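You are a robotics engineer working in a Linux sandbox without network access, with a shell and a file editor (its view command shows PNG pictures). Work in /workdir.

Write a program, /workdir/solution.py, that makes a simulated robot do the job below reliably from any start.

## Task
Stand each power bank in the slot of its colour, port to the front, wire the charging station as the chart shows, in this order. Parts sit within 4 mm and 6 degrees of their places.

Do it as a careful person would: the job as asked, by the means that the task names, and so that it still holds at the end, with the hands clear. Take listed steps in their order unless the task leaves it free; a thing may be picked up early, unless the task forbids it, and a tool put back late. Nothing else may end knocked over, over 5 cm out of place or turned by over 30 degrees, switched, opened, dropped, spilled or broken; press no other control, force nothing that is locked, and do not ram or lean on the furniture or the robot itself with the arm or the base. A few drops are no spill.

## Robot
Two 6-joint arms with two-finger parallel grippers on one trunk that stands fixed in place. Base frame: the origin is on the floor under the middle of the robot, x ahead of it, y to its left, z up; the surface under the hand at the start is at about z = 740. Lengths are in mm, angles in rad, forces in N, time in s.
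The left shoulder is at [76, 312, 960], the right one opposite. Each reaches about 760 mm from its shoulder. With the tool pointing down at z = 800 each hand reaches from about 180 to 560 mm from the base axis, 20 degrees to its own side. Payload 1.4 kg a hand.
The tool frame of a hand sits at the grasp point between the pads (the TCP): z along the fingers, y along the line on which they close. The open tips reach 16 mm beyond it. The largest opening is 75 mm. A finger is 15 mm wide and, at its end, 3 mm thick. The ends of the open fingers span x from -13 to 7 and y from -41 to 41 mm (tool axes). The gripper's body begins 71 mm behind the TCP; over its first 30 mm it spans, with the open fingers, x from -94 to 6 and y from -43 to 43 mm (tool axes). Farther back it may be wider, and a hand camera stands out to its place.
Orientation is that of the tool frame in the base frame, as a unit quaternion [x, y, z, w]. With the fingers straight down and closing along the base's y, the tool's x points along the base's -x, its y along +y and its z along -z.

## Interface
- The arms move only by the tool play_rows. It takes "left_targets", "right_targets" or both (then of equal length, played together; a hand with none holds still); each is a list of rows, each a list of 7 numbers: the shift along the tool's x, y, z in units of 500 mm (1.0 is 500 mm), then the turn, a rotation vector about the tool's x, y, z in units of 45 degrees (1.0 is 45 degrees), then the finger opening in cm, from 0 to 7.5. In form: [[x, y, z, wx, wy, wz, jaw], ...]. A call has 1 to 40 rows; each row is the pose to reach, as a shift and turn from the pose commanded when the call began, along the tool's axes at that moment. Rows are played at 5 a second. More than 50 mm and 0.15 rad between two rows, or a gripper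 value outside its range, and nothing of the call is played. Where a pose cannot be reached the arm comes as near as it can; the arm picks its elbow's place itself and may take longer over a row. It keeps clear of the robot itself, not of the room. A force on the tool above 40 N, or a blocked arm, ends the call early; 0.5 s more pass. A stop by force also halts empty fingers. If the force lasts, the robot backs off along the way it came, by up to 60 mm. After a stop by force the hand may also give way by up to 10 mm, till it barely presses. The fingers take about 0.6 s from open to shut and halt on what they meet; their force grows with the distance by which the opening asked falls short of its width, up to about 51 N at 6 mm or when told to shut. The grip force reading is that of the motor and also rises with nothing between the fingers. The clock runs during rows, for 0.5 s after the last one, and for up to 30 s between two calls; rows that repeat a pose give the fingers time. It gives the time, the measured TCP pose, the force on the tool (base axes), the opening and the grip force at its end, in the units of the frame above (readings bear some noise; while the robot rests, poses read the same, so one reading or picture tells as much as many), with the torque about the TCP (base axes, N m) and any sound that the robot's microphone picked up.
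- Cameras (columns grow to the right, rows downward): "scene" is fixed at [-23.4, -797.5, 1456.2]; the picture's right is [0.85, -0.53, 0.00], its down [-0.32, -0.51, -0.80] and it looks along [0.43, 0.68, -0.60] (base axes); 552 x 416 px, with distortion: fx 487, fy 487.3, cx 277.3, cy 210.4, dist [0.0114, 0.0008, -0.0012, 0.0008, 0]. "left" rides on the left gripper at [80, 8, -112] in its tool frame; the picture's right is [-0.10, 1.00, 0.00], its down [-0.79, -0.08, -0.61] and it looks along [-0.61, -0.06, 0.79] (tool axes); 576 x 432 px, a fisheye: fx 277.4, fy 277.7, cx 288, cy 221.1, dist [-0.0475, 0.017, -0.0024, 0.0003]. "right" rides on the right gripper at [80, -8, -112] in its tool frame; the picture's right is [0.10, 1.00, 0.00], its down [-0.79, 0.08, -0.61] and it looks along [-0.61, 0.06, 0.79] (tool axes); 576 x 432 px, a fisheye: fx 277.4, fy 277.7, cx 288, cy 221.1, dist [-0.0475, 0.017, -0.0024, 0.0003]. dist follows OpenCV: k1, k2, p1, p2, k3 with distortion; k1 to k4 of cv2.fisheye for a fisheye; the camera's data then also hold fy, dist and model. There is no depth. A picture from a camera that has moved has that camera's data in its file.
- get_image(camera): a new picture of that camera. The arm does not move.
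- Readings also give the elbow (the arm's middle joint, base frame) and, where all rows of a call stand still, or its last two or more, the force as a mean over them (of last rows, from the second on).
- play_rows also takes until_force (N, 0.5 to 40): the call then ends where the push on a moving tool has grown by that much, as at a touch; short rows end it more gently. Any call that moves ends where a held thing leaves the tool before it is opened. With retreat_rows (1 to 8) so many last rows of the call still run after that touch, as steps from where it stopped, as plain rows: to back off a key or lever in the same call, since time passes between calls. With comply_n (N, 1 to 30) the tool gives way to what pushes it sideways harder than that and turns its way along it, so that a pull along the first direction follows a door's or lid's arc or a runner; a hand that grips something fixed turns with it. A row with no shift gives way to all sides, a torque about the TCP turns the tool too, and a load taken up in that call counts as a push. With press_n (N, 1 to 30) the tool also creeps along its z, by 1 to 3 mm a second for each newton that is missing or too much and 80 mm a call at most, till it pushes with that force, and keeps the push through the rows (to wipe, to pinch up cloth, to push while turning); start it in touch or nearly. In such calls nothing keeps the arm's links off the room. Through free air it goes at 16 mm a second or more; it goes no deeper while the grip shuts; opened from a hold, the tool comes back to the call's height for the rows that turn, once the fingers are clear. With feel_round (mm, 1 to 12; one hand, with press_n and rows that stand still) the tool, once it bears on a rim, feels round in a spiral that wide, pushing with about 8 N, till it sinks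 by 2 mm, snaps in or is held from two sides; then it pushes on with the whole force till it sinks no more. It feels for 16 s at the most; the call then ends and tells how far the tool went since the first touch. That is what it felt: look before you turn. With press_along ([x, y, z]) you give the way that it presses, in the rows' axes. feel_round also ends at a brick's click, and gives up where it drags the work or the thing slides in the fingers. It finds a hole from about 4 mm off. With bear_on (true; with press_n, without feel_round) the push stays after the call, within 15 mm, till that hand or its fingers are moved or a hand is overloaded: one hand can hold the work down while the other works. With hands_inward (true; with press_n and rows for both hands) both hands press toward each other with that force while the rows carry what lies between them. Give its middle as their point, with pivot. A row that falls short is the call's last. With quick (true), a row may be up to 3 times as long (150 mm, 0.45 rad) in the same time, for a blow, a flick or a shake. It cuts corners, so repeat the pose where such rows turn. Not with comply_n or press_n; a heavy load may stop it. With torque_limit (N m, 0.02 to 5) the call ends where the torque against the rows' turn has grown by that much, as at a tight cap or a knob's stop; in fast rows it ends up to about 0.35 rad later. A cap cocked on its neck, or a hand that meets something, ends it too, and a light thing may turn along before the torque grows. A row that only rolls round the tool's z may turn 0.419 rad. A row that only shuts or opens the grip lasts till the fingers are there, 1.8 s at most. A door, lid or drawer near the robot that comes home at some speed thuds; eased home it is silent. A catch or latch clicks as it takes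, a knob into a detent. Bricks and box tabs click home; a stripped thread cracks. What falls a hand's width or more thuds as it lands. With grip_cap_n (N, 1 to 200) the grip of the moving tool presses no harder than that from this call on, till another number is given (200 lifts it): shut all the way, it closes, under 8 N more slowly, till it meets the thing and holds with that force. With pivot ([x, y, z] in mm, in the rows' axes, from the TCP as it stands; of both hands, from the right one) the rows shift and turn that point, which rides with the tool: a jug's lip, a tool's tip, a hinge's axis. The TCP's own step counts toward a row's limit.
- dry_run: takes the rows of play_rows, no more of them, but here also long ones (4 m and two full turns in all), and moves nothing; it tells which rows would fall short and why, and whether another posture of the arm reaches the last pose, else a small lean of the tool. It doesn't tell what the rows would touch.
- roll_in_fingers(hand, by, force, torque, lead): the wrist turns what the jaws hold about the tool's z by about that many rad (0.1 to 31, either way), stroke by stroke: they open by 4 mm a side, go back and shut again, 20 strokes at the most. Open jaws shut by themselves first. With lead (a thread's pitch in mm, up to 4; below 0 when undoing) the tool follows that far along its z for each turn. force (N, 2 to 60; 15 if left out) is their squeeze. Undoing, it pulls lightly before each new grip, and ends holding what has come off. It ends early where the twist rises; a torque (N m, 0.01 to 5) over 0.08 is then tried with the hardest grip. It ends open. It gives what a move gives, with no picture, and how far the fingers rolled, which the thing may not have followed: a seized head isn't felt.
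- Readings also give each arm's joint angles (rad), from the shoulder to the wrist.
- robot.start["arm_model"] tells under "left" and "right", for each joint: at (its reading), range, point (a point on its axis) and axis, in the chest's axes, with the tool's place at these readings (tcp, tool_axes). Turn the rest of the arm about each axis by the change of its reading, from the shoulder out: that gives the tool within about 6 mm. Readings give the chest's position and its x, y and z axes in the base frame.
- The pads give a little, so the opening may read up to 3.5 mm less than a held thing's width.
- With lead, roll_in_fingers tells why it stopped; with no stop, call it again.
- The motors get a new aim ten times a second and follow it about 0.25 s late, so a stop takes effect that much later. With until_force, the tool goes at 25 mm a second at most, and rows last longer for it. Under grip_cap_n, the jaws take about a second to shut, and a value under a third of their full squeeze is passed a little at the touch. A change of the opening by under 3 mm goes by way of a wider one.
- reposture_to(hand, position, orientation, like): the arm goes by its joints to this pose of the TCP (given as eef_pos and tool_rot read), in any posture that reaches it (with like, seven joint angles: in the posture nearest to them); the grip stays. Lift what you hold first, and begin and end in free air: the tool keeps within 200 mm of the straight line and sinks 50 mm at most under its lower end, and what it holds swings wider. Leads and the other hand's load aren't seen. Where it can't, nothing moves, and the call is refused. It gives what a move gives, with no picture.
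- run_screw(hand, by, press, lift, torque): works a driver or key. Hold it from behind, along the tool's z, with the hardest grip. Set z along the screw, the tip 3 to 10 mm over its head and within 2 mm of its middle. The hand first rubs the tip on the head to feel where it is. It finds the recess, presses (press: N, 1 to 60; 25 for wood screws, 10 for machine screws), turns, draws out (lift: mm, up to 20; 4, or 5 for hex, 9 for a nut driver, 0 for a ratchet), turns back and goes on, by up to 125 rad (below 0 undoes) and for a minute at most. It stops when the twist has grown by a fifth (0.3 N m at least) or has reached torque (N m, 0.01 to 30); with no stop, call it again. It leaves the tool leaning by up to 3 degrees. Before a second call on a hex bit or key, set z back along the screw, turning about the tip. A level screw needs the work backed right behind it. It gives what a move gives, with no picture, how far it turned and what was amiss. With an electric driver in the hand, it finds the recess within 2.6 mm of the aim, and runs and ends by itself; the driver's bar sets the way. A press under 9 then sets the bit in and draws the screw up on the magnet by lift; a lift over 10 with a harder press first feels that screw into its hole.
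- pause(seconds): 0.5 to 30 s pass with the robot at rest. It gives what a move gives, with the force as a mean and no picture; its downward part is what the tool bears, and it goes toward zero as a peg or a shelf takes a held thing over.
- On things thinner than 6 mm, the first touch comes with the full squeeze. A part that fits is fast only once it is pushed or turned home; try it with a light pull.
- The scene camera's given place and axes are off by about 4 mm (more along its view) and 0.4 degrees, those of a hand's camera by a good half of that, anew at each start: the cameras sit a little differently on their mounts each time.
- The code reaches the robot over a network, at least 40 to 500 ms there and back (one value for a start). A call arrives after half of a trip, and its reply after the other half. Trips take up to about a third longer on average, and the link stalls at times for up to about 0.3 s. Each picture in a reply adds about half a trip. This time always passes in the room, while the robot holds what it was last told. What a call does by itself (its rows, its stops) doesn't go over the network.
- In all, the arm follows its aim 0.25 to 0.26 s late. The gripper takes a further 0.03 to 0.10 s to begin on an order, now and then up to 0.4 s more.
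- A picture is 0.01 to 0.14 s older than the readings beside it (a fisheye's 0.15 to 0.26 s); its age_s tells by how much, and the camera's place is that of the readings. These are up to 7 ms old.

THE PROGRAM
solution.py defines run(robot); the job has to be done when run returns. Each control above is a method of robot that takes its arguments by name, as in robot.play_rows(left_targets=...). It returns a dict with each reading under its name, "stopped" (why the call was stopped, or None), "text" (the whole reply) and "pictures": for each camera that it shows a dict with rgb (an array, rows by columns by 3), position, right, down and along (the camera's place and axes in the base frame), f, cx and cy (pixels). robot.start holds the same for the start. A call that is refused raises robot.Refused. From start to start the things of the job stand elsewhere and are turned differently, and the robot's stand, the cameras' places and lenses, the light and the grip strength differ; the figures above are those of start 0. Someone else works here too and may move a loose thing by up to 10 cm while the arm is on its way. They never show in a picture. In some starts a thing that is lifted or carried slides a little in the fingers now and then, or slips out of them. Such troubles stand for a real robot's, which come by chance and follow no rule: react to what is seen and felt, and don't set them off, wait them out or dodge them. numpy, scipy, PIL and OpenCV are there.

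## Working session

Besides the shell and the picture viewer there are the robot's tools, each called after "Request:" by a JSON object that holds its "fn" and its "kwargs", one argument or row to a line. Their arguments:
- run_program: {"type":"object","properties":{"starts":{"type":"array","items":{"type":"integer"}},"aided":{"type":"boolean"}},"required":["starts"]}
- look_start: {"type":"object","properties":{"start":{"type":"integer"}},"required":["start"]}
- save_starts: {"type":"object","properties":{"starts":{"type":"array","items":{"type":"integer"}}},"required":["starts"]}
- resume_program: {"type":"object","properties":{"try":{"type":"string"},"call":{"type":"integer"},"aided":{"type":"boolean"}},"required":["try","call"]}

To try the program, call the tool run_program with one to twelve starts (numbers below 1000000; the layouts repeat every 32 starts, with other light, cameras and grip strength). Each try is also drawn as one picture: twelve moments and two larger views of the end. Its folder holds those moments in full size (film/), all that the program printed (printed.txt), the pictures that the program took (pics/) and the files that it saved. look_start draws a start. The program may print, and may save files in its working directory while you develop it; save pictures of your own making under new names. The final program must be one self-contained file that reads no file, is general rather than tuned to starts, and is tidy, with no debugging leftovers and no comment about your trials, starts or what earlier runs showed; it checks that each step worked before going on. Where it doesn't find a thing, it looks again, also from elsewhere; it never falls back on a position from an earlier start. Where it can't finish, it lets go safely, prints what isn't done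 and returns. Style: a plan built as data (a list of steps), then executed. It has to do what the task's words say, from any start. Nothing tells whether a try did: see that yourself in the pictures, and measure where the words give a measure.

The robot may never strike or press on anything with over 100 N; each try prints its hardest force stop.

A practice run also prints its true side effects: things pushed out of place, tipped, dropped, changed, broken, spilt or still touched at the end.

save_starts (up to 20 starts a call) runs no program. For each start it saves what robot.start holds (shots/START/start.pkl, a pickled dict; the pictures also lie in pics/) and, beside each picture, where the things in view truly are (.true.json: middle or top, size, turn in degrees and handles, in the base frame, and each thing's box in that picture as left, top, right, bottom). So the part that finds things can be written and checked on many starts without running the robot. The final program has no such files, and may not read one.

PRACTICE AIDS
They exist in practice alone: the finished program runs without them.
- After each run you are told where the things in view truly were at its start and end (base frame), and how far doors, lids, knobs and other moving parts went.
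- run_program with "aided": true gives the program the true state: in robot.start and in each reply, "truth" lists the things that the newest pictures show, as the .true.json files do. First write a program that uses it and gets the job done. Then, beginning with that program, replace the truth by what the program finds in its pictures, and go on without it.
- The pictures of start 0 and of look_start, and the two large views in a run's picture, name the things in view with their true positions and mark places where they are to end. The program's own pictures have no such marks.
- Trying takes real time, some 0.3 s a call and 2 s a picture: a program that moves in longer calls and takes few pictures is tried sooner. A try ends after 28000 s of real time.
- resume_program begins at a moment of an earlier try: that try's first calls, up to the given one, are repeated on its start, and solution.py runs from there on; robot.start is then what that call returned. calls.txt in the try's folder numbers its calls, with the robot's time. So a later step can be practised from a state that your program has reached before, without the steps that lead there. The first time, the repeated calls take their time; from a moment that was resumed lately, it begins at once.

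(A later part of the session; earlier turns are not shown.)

```bash
cd /workdir && cat src/00_head.py src/10_geom.py src/20_picture.py src/30_shape.py
```

```text
"""Stand three power banks in their slots, then wire the charging station."""
import contextlib
import copy
import functools
import itertools
import re
from dataclasses import dataclass, field

import cv2
import numpy as np
from scipy import ndimage
from scipy.spatial.transform import Rotation


# ---------------------------------------------------------------- geometry

DEG = np.pi / 180
TABLE = 740.0
UP = np.array([0.0, 0.0, 1.0])
FINGERS_DOWN = np.diag([-1.0, 1.0, -1.0])


def rx(a):
    c, s = np.cos(a), np.sin(a)
    return np.array([[1, 0, 0], [0, c, -s], [0, s, c]])


def ry(a):
    c, s = np.cos(a), np.sin(a)
    return np.array([[c, 0, s], [0, 1, 0], [-s, 0, c]])


def rz(a):
    c, s = np.cos(a), np.sin(a)
    return np.array([[c, -s, 0], [s, c, 0], [0, 0, 1]])


def pose(place=(0, 0, 0), axes=None):
    """A 4 x 4 rigid transform."""
    T = np.eye(4)
    T[:3, 3] = place
    if axes is not None:
        T[:3, :3] = axes
    return T


def shifted(T, step):
    return pose(step) @ T


def lifted(T, height):
    return shifted(T, height * UP)


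def inv(T):
    return pose(-T[:3, :3].T @ T[:3, 3], T[:3, :3].T)


def apply(T, points):
    return np.asarray(points, float) @ T[:3, :3].T + T[:3, 3]


def nudge(step):
    """The transform for a step of six numbers: a shift and a rotation vector."""
    return pose(step[:3], cv2.Rodrigues(np.array(step[3:], float))[0])


def offset(A, B):
    """The step, in A's axes, that takes A to B."""
    D = inv(A) @ B
    return np.r_[D[:3, 3], Rotation.from_matrix(D[:3, :3]).as_rotvec()]


def adjoint(T):
    """Carries small steps from the frame T to the frame that T is given in."""
    A = np.zeros((6, 6))
    A[:3, :3] = A[3:, 3:] = T[:3, :3]
    A[:3, 3:] = np.cross(T[:3, 3], T[:3, :3].T).T
    return A


def spread(shift, degrees):
    """A covariance from standard deviations in mm and in degrees."""
    return np.diag(np.r_[np.broadcast_to(shift, 3), np.broadcast_to(degrees, 3) * DEG] ** 2.0)


def apart(A, B):
    return np.linalg.norm(A[:3, 3] - B[:3, 3])


def heading(T):
    return np.arctan2(T[1, 0], T[0, 0])


def wrap(angle):
    return (angle + np.pi) % (2 * np.pi) - np.pi


def unit(v):
    return v / (np.linalg.norm(v, axis=-1, keepdims=True) + 1e-12)


def grid(*axes):
    """All combinations of the given values, one to a row."""
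    return np.stack(np.meshgrid(*axes, indexing="ij"), -1).reshape(-1, len(axes)).astype(float)


def tool_axes(yaw, lean):
    """Fingers down, then leant forward by `lean`, then turned about the vertical."""
    return rz(yaw) @ ry(-lean) @ FINGERS_DOWN


# ---------------------------------------------------------------- pictures

INKS = ["red", "green", "blue", "yellow", "dark", "pale", "metal"]
LEAST_STEP = np.array([0.06, 0.04, 0.05, 0.07, 0.07, 0.03, 0.06])   # of an edge, for each ink


def ink_maps(rgb):
    """How strongly each pixel shows each ink; the last axis follows INKS."""
    r, g, b = rgb[..., 0], rgb[..., 1], rgb[..., 2]
    total = r + g + b + 30
    shade = 0.3 * np.log(total)
    return np.stack([(r - np.maximum(g, b)) / total, (g - np.maximum(r, b)) / total,
                     (b - np.maximum(r, g)) / total, (np.minimum(r, g) - b) / total,
                     -shade, (b - r) / total, shade + 2 * (b - r) / total], -1)


class Picture:
    """One picture with its lens. Points are given in the camera's own frame."""

    def __init__(self, shot):
        self.rgb = np.asarray(shot["rgb"], np.float32)
        self.size = np.array(self.rgb.shape[1::-1])
        self.focal = np.array([shot["f"], shot.get("fy", shot["f"])])
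        self.middle = np.array([shot["cx"], shot["cy"]])
        self.k = np.array(shot.get("dist", np.zeros(5)), float)
        self.fisheye = shot.get("model") == "fisheye"
        axes = Rotation.from_matrix(np.c_[shot["right"], shot["down"], shot["along"]])
        self.camera = pose(shot["position"], axes.as_matrix())
        self.inks = ink_maps(cv2.GaussianBlur(self.rgb, (0, 0), 0.6))
        self.clear = np.ones(self.rgb.shape[:2], np.uint8)
        if self.fisheye:
            v, u = np.indices(self.clear.shape)
            self.clear[np.hypot(u - self.middle[0], v - self.middle[1]) > 1.03 * self.focal[0]] = 0

    def project(self, points):
        x, y, z = np.moveaxis(np.asarray(points, float), -1, 0)
        if self.fisheye:
            r = np.hypot(x, y) + 1e-9
            t = np.minimum(np.arctan2(r, z), 1.9)
            gain = t * np.polyval(np.r_[self.k[3::-1], 1], t * t) / r
            return np.stack([x * gain, y * gain], -1) * self.focal + self.middle
        x, y = np.clip(np.array([x, y]) / np.maximum(z, 1e-3), -1.5, 1.5)
        k1, k2, p1, p2, k3 = self.k
        r2 = x * x + y * y
        gain = 1 + r2 * (k1 + r2 * (k2 + r2 * k3))
        return np.stack([x * gain + 2 * p1 * x * y + p2 * (r2 + 2 * x * x),
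                         y * gain + 2 * p2 * x * y + p1 * (r2 + 2 * y * y)], -1) * self.focal + self.middle

    def rays(self, pixels):
        u = (np.reshape(pixels, (-1, 2)) - self.middle) / self.focal
        if not self.fisheye:
            u = cv2.undistortPoints(u[:, None], np.eye(3), self.k)[:, 0]
            return unit(np.c_[u, np.ones(len(u))])
        t = d = np.hypot(*u.T) + 1e-9
        for _ in range(8):
            t = d / np.polyval(np.r_[self.k[3::-1], 1], t * t)
        return np.c_[u * (np.sin(t) / d)[:, None], np.cos(t)]

    def cover(self, points, margin=3):
        """Marks the outline of these points as hidden."""
        hull = cv2.convexHull(np.round(self.project(points)).astype(np.int32))
        cv2.fillConvexPoly(self.clear, hull, 0)
        if margin:
            cv2.polylines(self.clear, [hull], True, 0, 2 * margin)

    def without(self, hidden):
        """The same picture with more of it hidden."""
        other = copy.copy(self)
        other.clear = self.clear * ~hidden
        return other

    def nearest(self, layer, pixels):
        u = np.clip(np.round(pixels).astype(int), 0, self.size - 1)
        return layer[u[..., 1], u[..., 0]]

    def shows(self, pixels):
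        inside = ((pixels > 1) & (pixels < self.size - 2)).all(-1)
        return inside & (self.nearest(self.clear, pixels) > 0)

    def colours(self, pixels):
        return cv2.remap(self.rgb, pixels.astype(np.float32), None, cv2.INTER_LINEAR,
                         borderMode=cv2.BORDER_REPLICATE)


# ---------------------------------------------------------------- shapes and their fit to a picture

class Shape:
    """A rigid thing made of boxes and flat marks, with sample points along its edges.

    A sample holds: a point, the edge's direction, the two normals that meet there, the
    rounding (below zero on the rim of a mark), its ink, its weight and its box's number.
    """

    def __init__(self, pitch):
        self.pitch = pitch
        self.boxes = np.zeros((0, 2, 3))
        self.box_inks = np.zeros(0, int)
        self.samples = np.zeros((0, 16))

    def edge(self, a, b, first, second, rounding, ink, weight=1.0, box=0, pitch=None):
        a, b = np.array([a, b], float)
        count = max(1, int(round(np.linalg.norm(b - a) / (pitch or self.pitch))))
        points = a + np.outer((np.arange(count) + 0.5) / count, b - a)
        rest = np.r_[unit(b - a), first, second, rounding, INKS.index(ink), weight, box]
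        self.samples = np.r_[self.samples, np.c_[points, np.tile(rest, (count, 1))]]

    def box(self, xs, ys, zs, ink, rounding=0.0, weight=1.0, pitch=None):
        ends = np.sort(np.array([xs, ys, zs], float), 1).T
        middle, half = ends.mean(0), (ends[1] - ends[0]) / 2 - rounding
        E = np.eye(3)
        for i in range(3) if weight else ():
            for s, t in grid([-1, 1], [-1, 1]):
                first, second = s * E[i - 1], t * E[i - 2]
                centre = middle + (first + second) * half
                self.edge(centre - E[i] * half, centre + E[i] * half, first, second,
                          rounding, ink, weight, len(self.boxes), pitch)
        self.boxes = np.r_[self.boxes, [ends]]
        self.box_inks = np.r_[self.box_inks, INKS.index(ink)]
        return self

    def mark(self, centre, width, height, ink, disc=False, weight=1.0, pitch=None):
        """A flat mark on the face of the latest box that looks along -x."""
        if disc:
            turn = np.arange(9) * np.pi / 4
            rim = 1.08 * np.c_[np.cos(turn), np.sin(turn)]
        else:
            rim = np.array([[1, 1], [-1, 1], [-1, -1], [1, -1], [1, 1]])
        rim = centre + np.c_[np.zeros(len(rim)), rim * [width / 2, height / 2]]
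        for a, b in zip(rim, rim[1:]):
            outward = unit(np.cross(b - a, [1, 0, 0]))
            trim = 0 if disc else 0.7 * unit(b - a)
            self.edge(a + trim, b - trim, [-1, 0, 0], outward, -1, ink, weight, len(self.boxes) - 1, pitch)
        return self

    def rim(self, corners, normal, outward, ink):
        """A line of edges in the plane with this normal, with the ink ending toward `outward`."""
        corners = np.array(corners, float)
        for a, b in zip(corners, corners[1:]):
            across = unit(np.cross(b - a, normal))
            self.edge(a, b, unit(EYE - a), across * np.sign(across @ outward), -1, ink, 1, 0,
                      min(self.pitch, np.linalg.norm(b - a) / 3))
        return self

    def hits(self, eye, points):
        """Where the rays through the points enter each box (1 is the point itself)."""
        step = points - eye
        t = (self.boxes - eye) / np.where(np.abs(step) < 1e-9, 1e-9, step)[:, None, None]
        near, far = t.min(2).max(-1), t.max(2).min(-1)
        return np.where((near < far) & (near > 0), near, np.inf)

    def outline(self, eye):
        """The samples seen from `eye`: their numbers, points and outward directions."""
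        S = self.samples
        core, along, first, second, rounding = S[:, :3], S[:, 3:6], S[:, 6:9], S[:, 9:12], S[:, 12]
        view = unit(eye - core)
        a, b = (view * first).sum(1), (view * second).sum(1)
        flat = rounding < 0
        ids = np.flatnonzero(np.where(flat, a > 0.3, a * b < 0))
        out = unit(np.cross(along[ids], view[ids]))
        out *= np.sign((out * (first + second)[ids]).sum(1))[:, None]
        out[flat[ids]] = second[ids][flat[ids]]
        points = core[ids] + out * np.maximum(rounding[ids], 0)[:, None]
        t = self.hits(eye, points + out)
        t[np.arange(len(ids)), S[ids, 15].astype(int)] = np.inf
        nearest = t.min(1)
        alike = np.isfinite(nearest) & (self.box_inks[t.argmin(1)] == S[ids, 13]) & ~flat[ids]
        keep = (nearest > 0.995) & ~alike
        return ids[keep], points[keep], out[keep]


@dataclass
class Fit:
    """Where a shape lies in a camera's frame, and how well its edges were found."""
    pose: np.ndarray
    information: np.ndarray = field(default_factory=lambda: np.zeros((6, 6)))
    found: float = 0.0
    share: float = 0.0


def edge_points(picture, shape, seen):
    """The shape's visible samples with their pixels and outward normals in the picture."""
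    ids, points, out = shape.outline(inv(seen)[:3, 3])
    pixels = picture.project(apply(seen, points))
    along = unit(picture.project(apply(seen, points + 0.2 * shape.samples[ids, 3:6])) - pixels)
    normals = along[:, ::-1] * [1, -1]
    outward = picture.project(apply(seen, points + 0.2 * out)) - pixels
    normals *= np.sign((normals * outward).sum(1))[:, None]
    keep = picture.shows(pixels - 2 * normals) & picture.shows(pixels + 2 * normals)
    return ids[keep], points[keep], pixels[keep], normals[keep]


def find_edges(picture, inks, pixels, normals, reach):
    """How far along each normal its ink ends, and how clearly (0 to 1)."""
    steps = np.arange(-reach - 2, reach + 2.1, 0.5)
    track = pixels[:, None] + normals[:, None] * steps[:, None]
    rgb = picture.colours(track)
    rows = np.arange(len(pixels))
    ink = ink_maps(rgb)[rows, :, inks]
    drop = (ink[:, :-8] + ink[:, 2:-6] - ink[:, 6:-2] - ink[:, 8:]) / 2 / LEAST_STEP[inks, None]
    drop *= picture.shows(track)[:, 4:-4]
    best = (drop * np.exp(-0.5 * (steps[4:-4] / reach) ** 2)).argmax(1)
    window = rgb[rows[:, None], best[:, None] + np.arange(9)]
    change = window[:, 0] - window[:, -1]
    part = ((window - window[:, -1:]) * change[:, None]).sum(2) / ((change ** 2).sum(1)[:, None] + 1)
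    shift = steps[best] + 0.5 * (np.clip(part, 0, 1).sum(1) - 0.5)
    return shift, np.clip(drop[rows, best] - 0.6, 0, 1)


def fit_shape(picture, shape, seen, covariance, reaches=(6, 4, 2, 2), expected=None):
    """Moves the shape from `seen` till its edges lie on those of the picture.

    `covariance`, in the shape's own axes, tells how far it may stray from `expected`.
    """
    expected = seen if expected is None else expected
    prior = np.linalg.inv(covariance)
    fit = Fit(seen)
    for reach in reaches:
        ids, points, pixels, normals = edge_points(picture, shape, seen)
        if len(ids) < 6:
            return Fit(seen)
        shift, clarity = find_edges(picture, shape.samples[ids, 13].astype(int), pixels, normals, reach)
        goal = (pixels * normals).sum(1) + shift
        weight = clarity * shape.samples[ids, 14]
        local = apply(seen, points)
        across = (picture.project(local) * normals).sum(1)
        slope = np.stack([(picture.project(local + 0.01 * e) * normals).sum(1) - across
                          for e in seen[:3, :3].T], 1) / 0.01
        J = np.c_[slope, np.cross(points, slope)]
        for scale in (0.6 * reach, 0.4 * reach, 0.3 * reach):
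            miss = goal - (picture.project(apply(seen, points)) * normals).sum(1)
            W = weight / (1 + (miss / scale) ** 2) ** 2 / max(1.0, 0.5 * reach) ** 2
            information = J.T @ (J * W[:, None])
            pull = J.T @ (W * miss) + prior @ offset(seen, expected)
            seen = seen @ nudge(np.linalg.solve(information + prior, pull))
        good = (clarity > 0.3) / (1 + (miss / 0.9) ** 4)
        fit = Fit(seen, information, good.sum(), np.average(good, weights=shape.samples[ids, 14]))
    return fit


def best_swing(picture, shape, seen, reach, rolls=(0,)):
    """Turns the camera, by up to `reach` pixels and by each roll, to where the edges match best."""
    layers = cv2.GaussianBlur(picture.inks, (0, 0), 1.2) / LEAST_STEP
    ids, points, pixels, normals = edge_points(picture, shape, seen)
    if len(ids) < 6:
        return seen
    pick = np.linspace(0, len(ids) - 1, min(len(ids), 300)).astype(int)
    inks, normals = shape.samples[ids[pick], 13].astype(int), normals[pick]
    weight, local = shape.samples[ids[pick], 14], apply(seen, points[pick])
    steps = np.arange(-reach, reach + 1, 2.5) / picture.focal[0]
    turns = Rotation.from_rotvec(grid(steps, steps, np.array(rolls) * DEG)).as_matrix()
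    moved = picture.project(local @ turns.transpose(0, 2, 1))
    sides = [np.clip(np.round(moved + s * normals).astype(int), 0, picture.size - 1) for s in (-2, 2)]
    inner, outer = (layers[u[..., 1], u[..., 0], inks] for u in sides)
    score = (np.clip(inner - outer, -0.5, 1.5) * picture.shows(moved)) @ weight
    return pose(axes=turns[score.argmax()]) @ seen
```

```bash
cd /workdir && cat src/40_things.py src/50_arm.py
```

```text
# ---------------------------------------------------------------- the things of the job

PORT_HEIGHT = 32.0
HUB_PORTS = {"hub 1": ("red", 76), "hub 2": ("green", 38), "hub 3": ("blue", 0),
             "hub DOCK": ("yellow", -38), "hub IN": ("dark", -76)}
OTHER_PORTS = {"dock": -165, "supply": -262}
SLOTS = {"red": 248, "green": 200, "blue": 152}
SLOT_FLOOR = 6.2
BANK = np.array([100.0, 22.0, 56.0])
BANK_PORT = np.array([-50.0, 0.0, 0.0])
IN_SLOT = np.array([50.7, 0.0, SLOT_FLOOR + 28])        # the middle of a bank that is pushed back
ON_EDGE, ON_END = [rx(0), rx(np.pi)], [ry(np.pi / 2), ry(-np.pi / 2)]      # the ways that a bank can rest
FLAT = [rx(np.pi / 2), rx(-np.pi / 2)]
PLUGS = {"large": ((26, 16, 9), (8, 12, 4.5)),          # housing and tip: length, width, height
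         "small": ((26, 13, 9), (6, 8.3, 2.6)),
         "round": ((26, 11, 11), (9, 5.5, 5.5))}
LEAD_SPAN = 245.0               # how far a plug trails behind the other when that is drawn along


@functools.cache
def station_shape(*banks):
    """The station, with banks (ink, y) in their slots.

    The origin is on the table under the hub's middle port; x points into the hub.
    """
    shape = Shape(6).box((0, 85), (-100, 100), (0, 65), "pale", 5, 0.3)
    for ink, y in HUB_PORTS.values():
        mouth = (6.8, 6.8) if ink == "dark" else (14, 6.2)
        shape.mark((0, y, 51.5), 30, 13.3, ink, pitch=3)
        shape.mark((0, y, PORT_HEIGHT), *mouth, "dark", ink == "dark", pitch=2)
    y = OTHER_PORTS["dock"]
    shape.box((0, 85), (y - 45, y + 45), (0, 65), "pale", 5, 0.3)
    shape.mark((0, y, 51.5), 30, 13.2, "yellow", pitch=3)
    shape.mark((0, y, PORT_HEIGHT), 10.3, 4.2, "dark", pitch=2)
    shape.box((25, 62), (y - 38, y + 38), (65, 82), "pale", weight=0)
    y = OTHER_PORTS["supply"]
    shape.box((0, 105), (y - 30, y + 30), (0, 65), "dark", 5, 0.5, 5)
    shape.box((105, 168), (y - 16, y + 18), (0, 12), "dark", weight=0)
    shape.box((-11.2, 106), (125.5, 274.5), (0, SLOT_FLOOR), "dark", 0, 0.3)
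    shape.box((101.3, 106), (125.5, 274.5), (0, 34), "dark", weight=0)
    for ink, y in SLOTS.items():
        for side in (-1, 1):
            shape.box((-0.8, 101.3), (y + side * 12.6, y + side * 15.9), (SLOT_FLOOR, 28.8), ink, 0, 0.4)
        shape.box((-7, -0.8), (y - 15.9, y + 15.9), (SLOT_FLOOR, 15), ink, 0, 0.7, 3)
    fixed = len(shape.boxes)
    for ink, y in banks:
        shape.box(*np.outer(BANK, [-0.5, 0.5]) + np.c_[IN_SLOT + (0, y, 0)], ink, 3, 0.3)
    shape.samples = shape.samples[(shape.samples[:, 15] < fixed) | (shape.samples[:, 2] > 38)]
    return shape


def bank_shape(ink):
    """The origin is the bank's middle; the port looks along -x."""
    return Shape(4).box(*np.outer(BANK, [-0.5, 0.5]), ink, 3)


def slotted_bank_shape(ink):
    """The part of a bank that shows above the walls of a slot."""
    shape = bank_shape(ink)
    shape.samples = shape.samples[shape.samples[:, 2] > 10]
    return shape


@functools.cache
def plug_shape(kind, ink):
    """The origin is the housing's middle; the tip points along x."""
    housing, tip = PLUGS[kind]
    half = housing[0] / 2
    shape = Shape(1.6).box(*np.outer(housing, [-0.5, 0.5]), ink, 2)
    shape.box((half - 1.5, half + tip[0]), *np.outer(tip[1:], [-0.5, 0.5]), "pale",
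              2.6 if kind == "round" else 0.4, 0.3)
    shape.box((-half - 10, -half + 3), (-3, 3), (-3, 3), ink, 2.7, 0.4)
    return shape.box((-half - 25, -half - 8), (-2, 2), (-2, 2), ink, weight=0)


@functools.cache
def plug_ends(kind, ink, held):
    """The edges of a plug that show in the fingers (shoulders and front) or in a port (shoulders and flanks)."""
    housing = np.array(PLUGS[kind][0])
    x, y, z = housing / 2 - 2
    shape = Shape(0.8 if held else 2).box(*np.outer(housing, [-0.5, 0.5]), ink, weight=0)
    for side, up in grid([-1, 1], [-1, 1]):
        shape.edge((-x, side * 3.4, up * z), (-x, side * (y + 0.7), up * z), (-1, 0, 0), (0, 0, up), 2, ink,
                   pitch=(y - 2.7) / 4)
        if held:
            shape.edge((x, 0, up * z), (x, side * 3, up * z), (1, 0, 0), (0, 0, up), 2, ink)
        else:
            shape.edge((-x, side * y, up * z), (-3, side * y, up * z), (0, side, 0), (0, 0, up), 2, ink)
    return shape


STATION = station_shape()
CHART_LEAN = pose(axes=ry(28 * DEG))
CHART_BOARD = np.array([[(-2, -210, 0), (6, 210, 318)]], float)
CHART_FOOT = np.array([[(0, -210, 0), (175, 210, 3)]], float)
CHART_LINES = {"red": (171, 56, 107), "green": (139, 31, 85), "blue": (107, 5, 63),     # a drawn lead's two
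               "yellow": (-20, -106, 109), "dark": (-46, -172, 72)}                     # ends, and its lowest point
GAPS = np.array([[(0, -292, 0), (105, 290, 12)]], float)
RACK = np.array([[(-7, 136, 0), (106, 264, 29)]], float)
WALL = np.array([[(-600, 630, -100), (900, 900, 900)]], float)
TABLE_TOP = np.array([[-225.0, -610], [470, 610]])


@dataclass(eq=False)
class Thing:
    """A bank or a plug, and where it was last seen."""
    kind: str
    ink: str
    pose: np.ndarray = None
    range: float = np.inf       # from how far it was seen
    placed: bool = False
    port: str = None            # of a plug: where it belongs
    port_seen: bool = False     # of a bank: whether it is known which end has the port
    tries: list = field(default_factory=list)           # the places where a hand went for it
    silhouettes: list = field(default_factory=list)     # of a bank that lies oddly: what the latest views show

    def __post_init__(self):
        self.is_bank = self.kind == "bank"
        self.size = BANK if self.is_bank else np.array(PLUGS[self.kind][0], float)
        self.shape = bank_shape(self.ink) if self.is_bank else plug_shape(self.kind, self.ink)

    def __str__(self):
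        colour = "black" if self.ink == "dark" else self.ink
        return f"{colour} bank" if self.is_bank else f"{colour} {self.kind} plug"


# ---------------------------------------------------------------- the hand's own shape

FINGER = np.array([(16, -5.3, 2.7), (1.9, -17.9, 5.2), (-11, -26.2, 7.5), (-36, -42, 17.9),
                   (-50, -51, 25), (-64, -60, 28)])      # sections: z, front edge's x, thickness
FINGER_BACK = 6.0
FINGERTIP = np.array([0.0, 0.0, 16.0])
EYE = np.array([80.0, 0.0, -112.0])
WIDE_OPEN = 75.0


def finger_shape(opening):
    """The outline that the two fingers show to the hand's camera."""
    shape = Shape(3).box((0, 1), (0, 1), (-201, -200), "dark", weight=0)
    for side in (-1, 1):
        y = side * (opening + 1) / 2
        corner = [(FINGER_BACK, y, FINGER[0, 0])]
        inner = corner + [(x, y, z) for z, x, _ in FINGER[:3]]
        outer = corner + [(FINGER_BACK, y + side * thick, z) for z, _, thick in FINGER[:4]]
        shape.rim(inner, (0, -side, 0), (-1, 0, 1), "dark").rim(outer, (1, 0, 0), (0, side, 1), "dark")
    return shape


def hand_parts(opening):
    """The corners of convex pieces that together make up what the camera sees of the hand."""
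    parts = [grid([FINGER_BACK, -94], np.linspace(-66, 66, 7), [-64, -90]),
             grid([-10, -80], [-36, 0, 36], [-90, -170])]
    for side in (-1, 1):
        for sections in zip(FINGER, FINGER[1:]):
            parts.append(np.array([(x, side * ((opening + 1) / 2 + t), z) for z, front, thick in sections
                                   for x in (FINGER_BACK, front) for t in (0, thick)]))
    return parts


def hand_balls(opening):
    """Balls (x, y, z, radius) that fill the hand, for keeping it clear of things."""
    balls = [np.c_[grid(np.linspace(-86, -2, 5), np.linspace(-58, 58, 6), [-72, -95]), np.full(60, 9)],
             [(-44, 0, z, 38) for z in (-120, -160, -200, -240)],
             [(x, 0, EYE[2] - 8, 14) for x in (10, 35, 58)], [(*(EYE + [4, 0, -6]), 27)]]
    for z in (16, 11, 6, 0, -8, -16, -26, -38, -50, -62):
        front, thick = (np.interp(-z, -FINGER[:, 0], FINGER[:, i]) for i in (1, 2))
        xs = np.linspace(front, FINGER_BACK, 3 + int(-front / 15))
        ys = np.outer([-1, 1], (opening + 1) / 2 + np.array([0, thick])).ravel()
        balls.append(grid(xs, ys, [z], [0]))
    return np.concatenate(balls)


# ---------------------------------------------------------------- the arms

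SHOULDERS = {"left": np.array([60.0, 300, 960]), "right": np.array([60.0, -300, 960])}
UPPER_ARM, FOREARM, WRIST, HAND = 264.0, np.array([245.0, 0, 60]), 74.0, np.array([44, 0, 166.3])
FOREARM_LENGTH, FOREARM_BEND = np.linalg.norm(FOREARM), np.arctan2(FOREARM[2], FOREARM[0])
LOWEST = np.array([-100, -70, 24, -83, -83, -113]) * DEG
HIGHEST = np.array([100, 100, 165, 83, 83, 113]) * DEG
STIFFNESS = np.array([80, 80, 80, 10, 10, 10]) * 1000.0             # N mm a radian
FRICTION = np.array([0.45, 0.47, 0.65, 1.15, 1.1, 0.75]) * DEG      # how far a joint trails its aim
LOAD_FRICTION = np.array([0, 0.135, 0.11, 0.5, 0, 0]) * DEG / 1000  # and how much more for a N mm of load
WIND_UP = np.array([1.0, 1.5, 1.5, 2.0, 2.0, 2.0]) * DEG            # travel that surely breaks it loose
FLEX = np.array([0.3, 0.07, 0.04, 0.04, 0.12, 0.08])                # a link trails its motor by this part
SAG = np.array([0, 0.06, 0.17, 0, 0, 0]) * DEG / 1000               # a link sags this much for a N mm
LEVERS = np.array([450, 450, 380, 260, 180, 50])                    # from each joint to the fingertips


def chain(hand, q):
    """For six joint angles: a point on each axis, the axes, and the tool's pose."""
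    turn = rz(q[0])
    shoulder = SHOULDERS[hand] + 20 * turn[:, 0]
    elbow = shoulder + turn @ ry(q[1]) @ (UPPER_ARM * UP)
    wrist = elbow + turn @ ry(q[1] + q[2] - np.pi / 2) @ FOREARM
    pitched = turn @ ry(q[1] + q[2] + q[3] - np.pi)
    swung = pitched @ rx(q[4])
    swivel = wrist - WRIST * pitched[:, 2]
    axes = swung @ rz(q[5]) @ FINGERS_DOWN
    return (np.array([SHOULDERS[hand], shoulder, elbow, wrist, swivel, swivel]),
            np.array([UP, turn[:, 1], turn[:, 1], turn[:, 1], pitched[:, 0], swung[:, 2]]),
            pose(swivel + axes @ HAND, axes))


def bend(out, up):
    """Shoulder and elbow angles that put the wrist so far out and up, or None."""
    cosine = (out ** 2 + up ** 2 - UPPER_ARM ** 2 - FOREARM_LENGTH ** 2) / (2 * UPPER_ARM * FOREARM_LENGTH)
    if abs(cosine) > 1:
        return None
    elbow = np.arccos(cosine)
    inner = np.arctan2(FOREARM_LENGTH * np.sin(elbow), UPPER_ARM + FOREARM_LENGTH * cosine)
    return np.arctan2(out, up) - inner, elbow + FOREARM_BEND


def joints_of(hand, T):
    """The six joint angles for a pose of the tool, or None."""
    swivel = T[:3, 3] - T[:3, :3] @ HAND - SHOULDERS[hand]
    turn = np.arctan2(swivel[1], swivel[0])
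    M = rz(-turn) @ T[:3, :3] @ FINGERS_DOWN
    pitch = np.arctan2(M[0, 2], M[2, 2])
    angles = bend(np.hypot(*swivel[:2]) - 20 + WRIST * np.sin(pitch), swivel[2] + WRIST * np.cos(pitch))
    if angles is None:
        return None
    return np.array([turn, *angles, pitch + np.pi - sum(angles),
                     np.arcsin(np.clip(-M[1, 2], -1, 1)), np.arctan2(M[1, 0], M[1, 1])])


def twists(hand, q):
    """How the tool moves for a small turn of each joint: one step in the base frame to a column."""
    points, axes, _ = chain(hand, q)
    return np.c_[np.cross(points, axes), axes].T


def loads(hand, q):
    """The torques that the arm's weight puts on its joints."""
    points, axes, tool = chain(hand, q)
    weights = np.array([14, 10, 4.4, 9.8])
    middles = np.r_[(points[1:4] + points[2:5]) / 2, [apply(tool, [-40, 0, -110])]]
    torques = np.zeros(6)
    for j in (1, 2, 3):
        torques[j] = weights[j - 1:] @ (middles[j - 1:] - points[j]) @ [axes[j, 1], -axes[j, 0], 0]
    return torques


class Trouble(Exception):
    """A step went wrong; it may be tried again."""


class Link:
    """The robot, with its latest readings and the sounds that it has heard."""

    def __init__(self, robot):
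        self.robot, self.reply, self.sounds, self.arms = robot, robot.start, set(), []

    def call(self, control, **arguments):
        try:
            reply = getattr(self.robot, control)(**arguments)
        except self.robot.Refused as refusal:
            raise Trouble(f"{control} was refused: {refusal}") from refusal
        self.sounds |= set(re.findall("[a-z]+", str(reply.get("heard"))))
        if control != "get_image":
            self.reply = reply
        return reply

    def heard(self, sound):
        """Tells if this sound has come since it was last asked for."""
        came = sound in self.sounds
        self.sounds.discard(sound)
        return came


class Bearings:
    """A Kalman filter for where the station stands and how far each arm's readings are off.

    Its state: the station's x, y, z and heading; then, for each arm, six joint offsets and a step
    from the reckoned tool frame to the real one.
    """
    FIRST = {"left": 4, "right": 16}

    def __init__(self):
        arm = np.r_[np.full(6, 2.0 * DEG), np.full(3, 1.0), np.full(3, 0.6 * DEG)]
        self.state = np.r_[np.zeros(2), TABLE, np.zeros(25)]
        self.covariance = np.diag(np.r_[30, 30, 1.0, 5 * DEG, arm, arm] ** 2)

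    @property
    def station(self):
        return pose(self.state[:3], rz(self.state[3]))

    def joint_offsets(self, hand):
        return self.state[self.FIRST[hand]:][:6]

    def hand_offset(self, hand):
        return nudge(self.state[self.FIRST[hand]:][6:12])

    def loosen(self, hand, travel):
        """The offsets change a little as the joints travel."""
        joints = self.FIRST[hand] + np.arange(6)
        self.covariance[joints, joints] += (0.04 * DEG) ** 2 + (0.15 * DEG) ** 2 * min(travel, 1.5)

    def slope(self, arm):
        """How the station, as this arm's camera sees it, moves with the state."""
        H, first = np.zeros((6, len(self.state))), self.FIRST[arm.hand]
        back = adjoint(inv(self.station))
        H[:3, :3], H[5, 3] = self.station[:3, :3].T, 1
        H[:, first:first + 6] = -back @ twists(arm.hand, arm.bent(arm.joints))
        H[:, first + 6:first + 12] = -back @ adjoint(arm.tool)
        return H

    def doubt(self, arm):
        H = self.slope(arm)
        return H @ self.covariance @ H.T

    def correct(self, arm, fit):
        """Takes in a fit of the station to a picture of this arm's camera."""
        noise = np.linalg.inv(0.5 * fit.information + np.linalg.inv(spread(40, 10))) + spread(0.1, 0.03)
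        before = self.state.copy()
        for _ in range(3):
            H = self.slope(arm)
            miss = offset(inv(arm.camera) @ self.station, fit.pose) + H @ (self.state - before)
            gain = self.covariance @ H.T @ np.linalg.inv(H @ self.covariance @ H.T + noise)
            self.state = before + gain @ miss
        self.covariance = self.covariance - gain @ H @ self.covariance
        self.covariance = (self.covariance + self.covariance.T) / 2


class Arm:
    """Drives one arm by its joints, with their friction and their offsets made up for."""

    def __init__(self, link, hand, bearings):
        self.link, self.hand, self.bearings = link, hand, bearings
        link.arms.append(self)
        self.aim = self.motors
        self.jaw = min(self.opening, WIDE_OPEN)
        self.learnt = np.zeros((2, 6))                  # more of a lead for each joint, going down and up
        self.mount = None                               # the camera in the tool's frame
        self.held = None                                # the thing in the fingers
        self.hold = None                                # and its pose in the tool's frame

    # ---- what the readings tell

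    def reading(self, name):
        return self.link.reply[f"{self.hand}_{name}"]

    @property
    def read_pose(self):
        axes = Rotation.from_quat(self.reading("tool_rot")).as_matrix()
        return pose(self.reading("eef_pos"), axes)

    @property
    def opening(self):
        return self.reading("opening")

    @property
    def motors(self):
        """The joint readings, refined by that of the tool's place, which has more digits."""
        read, side = self.reading("joint angles"), 1 if self.hand == "right" else -1
        q = np.array([side * read[0], read[1], read[3], read[4], side * (np.pi / 2 - read[5]), -side * read[6]])
        points, axes, tool = chain(self.hand, q)
        J = np.cross(axes, tool[:3, 3] - points).T
        miss = self.reading("eef_pos") - tool[:3, 3]
        return q + J.T @ np.linalg.solve(J @ J.T + 100.0 ** 2 * np.eye(3), miss)

    @property
    def joints(self):
        motors = self.motors
        return motors - FLEX * (self.aim - motors)

    def bent(self, q):
        return q + self.bearings.joint_offsets(self.hand) + SAG * loads(self.hand, q)

    def tool_at(self, q):
        return chain(self.hand, self.bent(q))[2] @ self.bearings.hand_offset(self.hand)

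    @property
    def tool(self):
        return self.tool_at(self.joints)

    @property
    def camera(self):
        return self.tool @ self.mount

    def joints_for(self, T, spare=0.0):
        """The joint angles that bring the real tool to T, or None if it is out of reach."""
        q = joints_of(self.hand, T @ inv(self.bearings.hand_offset(self.hand)))
        if q is None:
            return None
        q = q - self.bearings.joint_offsets(self.hand)
        if (q < LOWEST + spare).any() or (q > HIGHEST - spare).any():
            return None
        return q - SAG * loads(self.hand, q)

    # ---- motion

    def take_aim(self, q):
        """Sets the commanded pose afresh, to that of these joint angles."""
        T, side = chain(self.hand, q)[2], 1 if self.hand == "right" else -1
        like = [side * q[0], q[1], 0, q[2], q[3], np.pi / 2 - side * q[4], -side * q[5]]
        try:
            self.link.call("reposture_to", hand=self.hand, position=T[:3, 3].tolist(),
                           orientation=Rotation.from_matrix(T[:3, :3]).as_quat().tolist(),
                           like=[float(a) for a in like])
            self.aim = np.array(q)
        except Trouble:
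            self.aim = self.motors

    def play(self, aims, rest=0, jaw=None):
        """Commands these joint angles, one set to a row, and then rests for so many rows."""
        self.jaw = self.jaw if jaw is None else min(jaw, WIDE_OPEN)
        steps, before = [], self.aim
        for aim in aims:
            step = offset(chain(self.hand, before)[2], chain(self.hand, aim)[2])
            count = int(max(np.linalg.norm(step[:3]) / 42, np.linalg.norm(step[3:]) / 0.13)) + 1
            steps.extend(np.linspace(before, aim, count + 1)[1:])
            before = aim
        steps += [before] * rest
        start = self.joints
        for first in range(0, len(steps), 40):
            origin, batch = chain(self.hand, self.aim)[2], steps[first:first + 40]
            rows = [(offset(origin, chain(self.hand, q)[2]) / np.repeat([500, np.pi / 4], 3)).tolist()
                    + [float(self.jaw) / 10] for q in batch]
            reply = self.link.call("play_rows", **{self.hand + "_targets": rows})
            self.aim = batch[-1]
            if reply["stopped"] or "short by" in reply["text"]:
                for arm in self.link.arms:              # a stop resets the commanded poses of both
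                    arm.take_aim(arm.motors)
                raise Trouble(reply["stopped"] or f"the {self.hand} arm fell short")
        self.bearings.loosen(self.hand, np.abs(self.joints - start).max())

    def lead(self, q, steps):
        """How far the aims must lead the joints at these angles, for them to move the way of `steps`."""
        friction = FRICTION + LOAD_FRICTION * np.abs(loads(self.hand, q))
        return np.where(steps > 0, self.learnt[1] + friction, self.learnt[0] - friction)

    def aims_along(self, path):
        """Aims that take the joints through these angles: each joint is led by as much as it trails."""
        before, lead, aims = self.joints, self.aim - self.joints, []
        for q in path:
            lead = np.where(np.abs(q - before) * LEVERS > 0.1, self.lead(q, q - before), lead)
            aims.append(q + lead)
            before = q
        return aims

    def follow(self, path, rest=2, jaw=None, free=True):
        """Takes the joints through these angles. In free air it learns how far they trail."""
        steps = np.diff([self.joints, *path], axis=0)[-5:]
        self.play(self.aims_along(path), rest, jaw)
        surprise = self.aim - self.joints - self.lead(self.joints, steps[-1])
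        steady = (steps * steps[-1] > 0).all(0) & (np.abs(steps.sum(0)) > WIND_UP) & (np.abs(surprise) < 0.8 * DEG)
        if free and rest:
            self.learnt[(steps[-1] > 0).astype(int), range(6)] += 0.25 * surprise * steady

    def reach(self, T):
        q = self.joints_for(T)
        if q is None:
            raise Trouble(f"out of the {self.hand} arm's reach")
        return q

    def line_to(self, goal, step):
        """The joint angles along a straight line to this pose, as far as it is within reach."""
        start = self.tool
        whole = offset(start, goal)
        count = int(max(np.linalg.norm(whole[:3]), 250 * np.linalg.norm(whole[3:])) / step) + 1
        path = [self.joints_for(start @ nudge(whole * (i + 1) / count)) for i in range(count)]
        return [q for q in path if q is not None] or [self.joints]

    def slide(self, goal, step=10.0, **options):
        self.follow(self.line_to(goal, step), **options)

    def stroke(self, goal, way, run_up, beyond):
        """Backs off, then passes through `goal` along `way` in one stroke, with all joints sliding."""
        there = self.reach(goal)
        travel = there - self.reach(shifted(goal, -run_up * way))
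        extra = np.sign(travel) * np.maximum(WIND_UP - np.abs(travel), 0)
        start, back = there - travel - extra, []
        left = run_up - (goal[:3, 3] - self.tool[:3, 3]) @ way
        if left > 8:
            back = self.line_to(shifted(self.tool, -0.6 * left * way), 0.4 * left)
        lead = self.lead(there, travel)
        parts = np.linspace(0, 1 + beyond / run_up, int((run_up + beyond) / 4) + 2)[1:]
        self.play(self.aims_along(back + [start, start]) +
                  [there + lead - (1 - part) * travel - max(0, 1 - part / 0.6) * extra for part in parts], 2)

    def pressing(self, force, point):
        """The aim that makes a blocked point of the hand press with this force."""
        points, axes, _ = chain(self.hand, self.bent(self.joints))
        return self.joints + np.cross(axes, point - points) @ force / STIFFNESS

    def shove(self, force, point):
        """A short push with this force, after which the arm goes slack."""
        push = self.pressing(force, point)
        with contextlib.suppress(Trouble):              # a hard push may count as a blocked arm
            self.play([push, push, self.joints], 2)

    def rub(self, goal, force):
        """Slides to a pose while the fingertips press down with this force."""
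        extra = self.pressing(-force * UP, apply(self.tool, FINGERTIP)) - self.joints
        self.play([aim + extra for aim in self.aims_along(self.line_to(goal, 7))], 1)

    def grip(self, jaw, rest=0):
        self.play([self.aim], rest, jaw)
```

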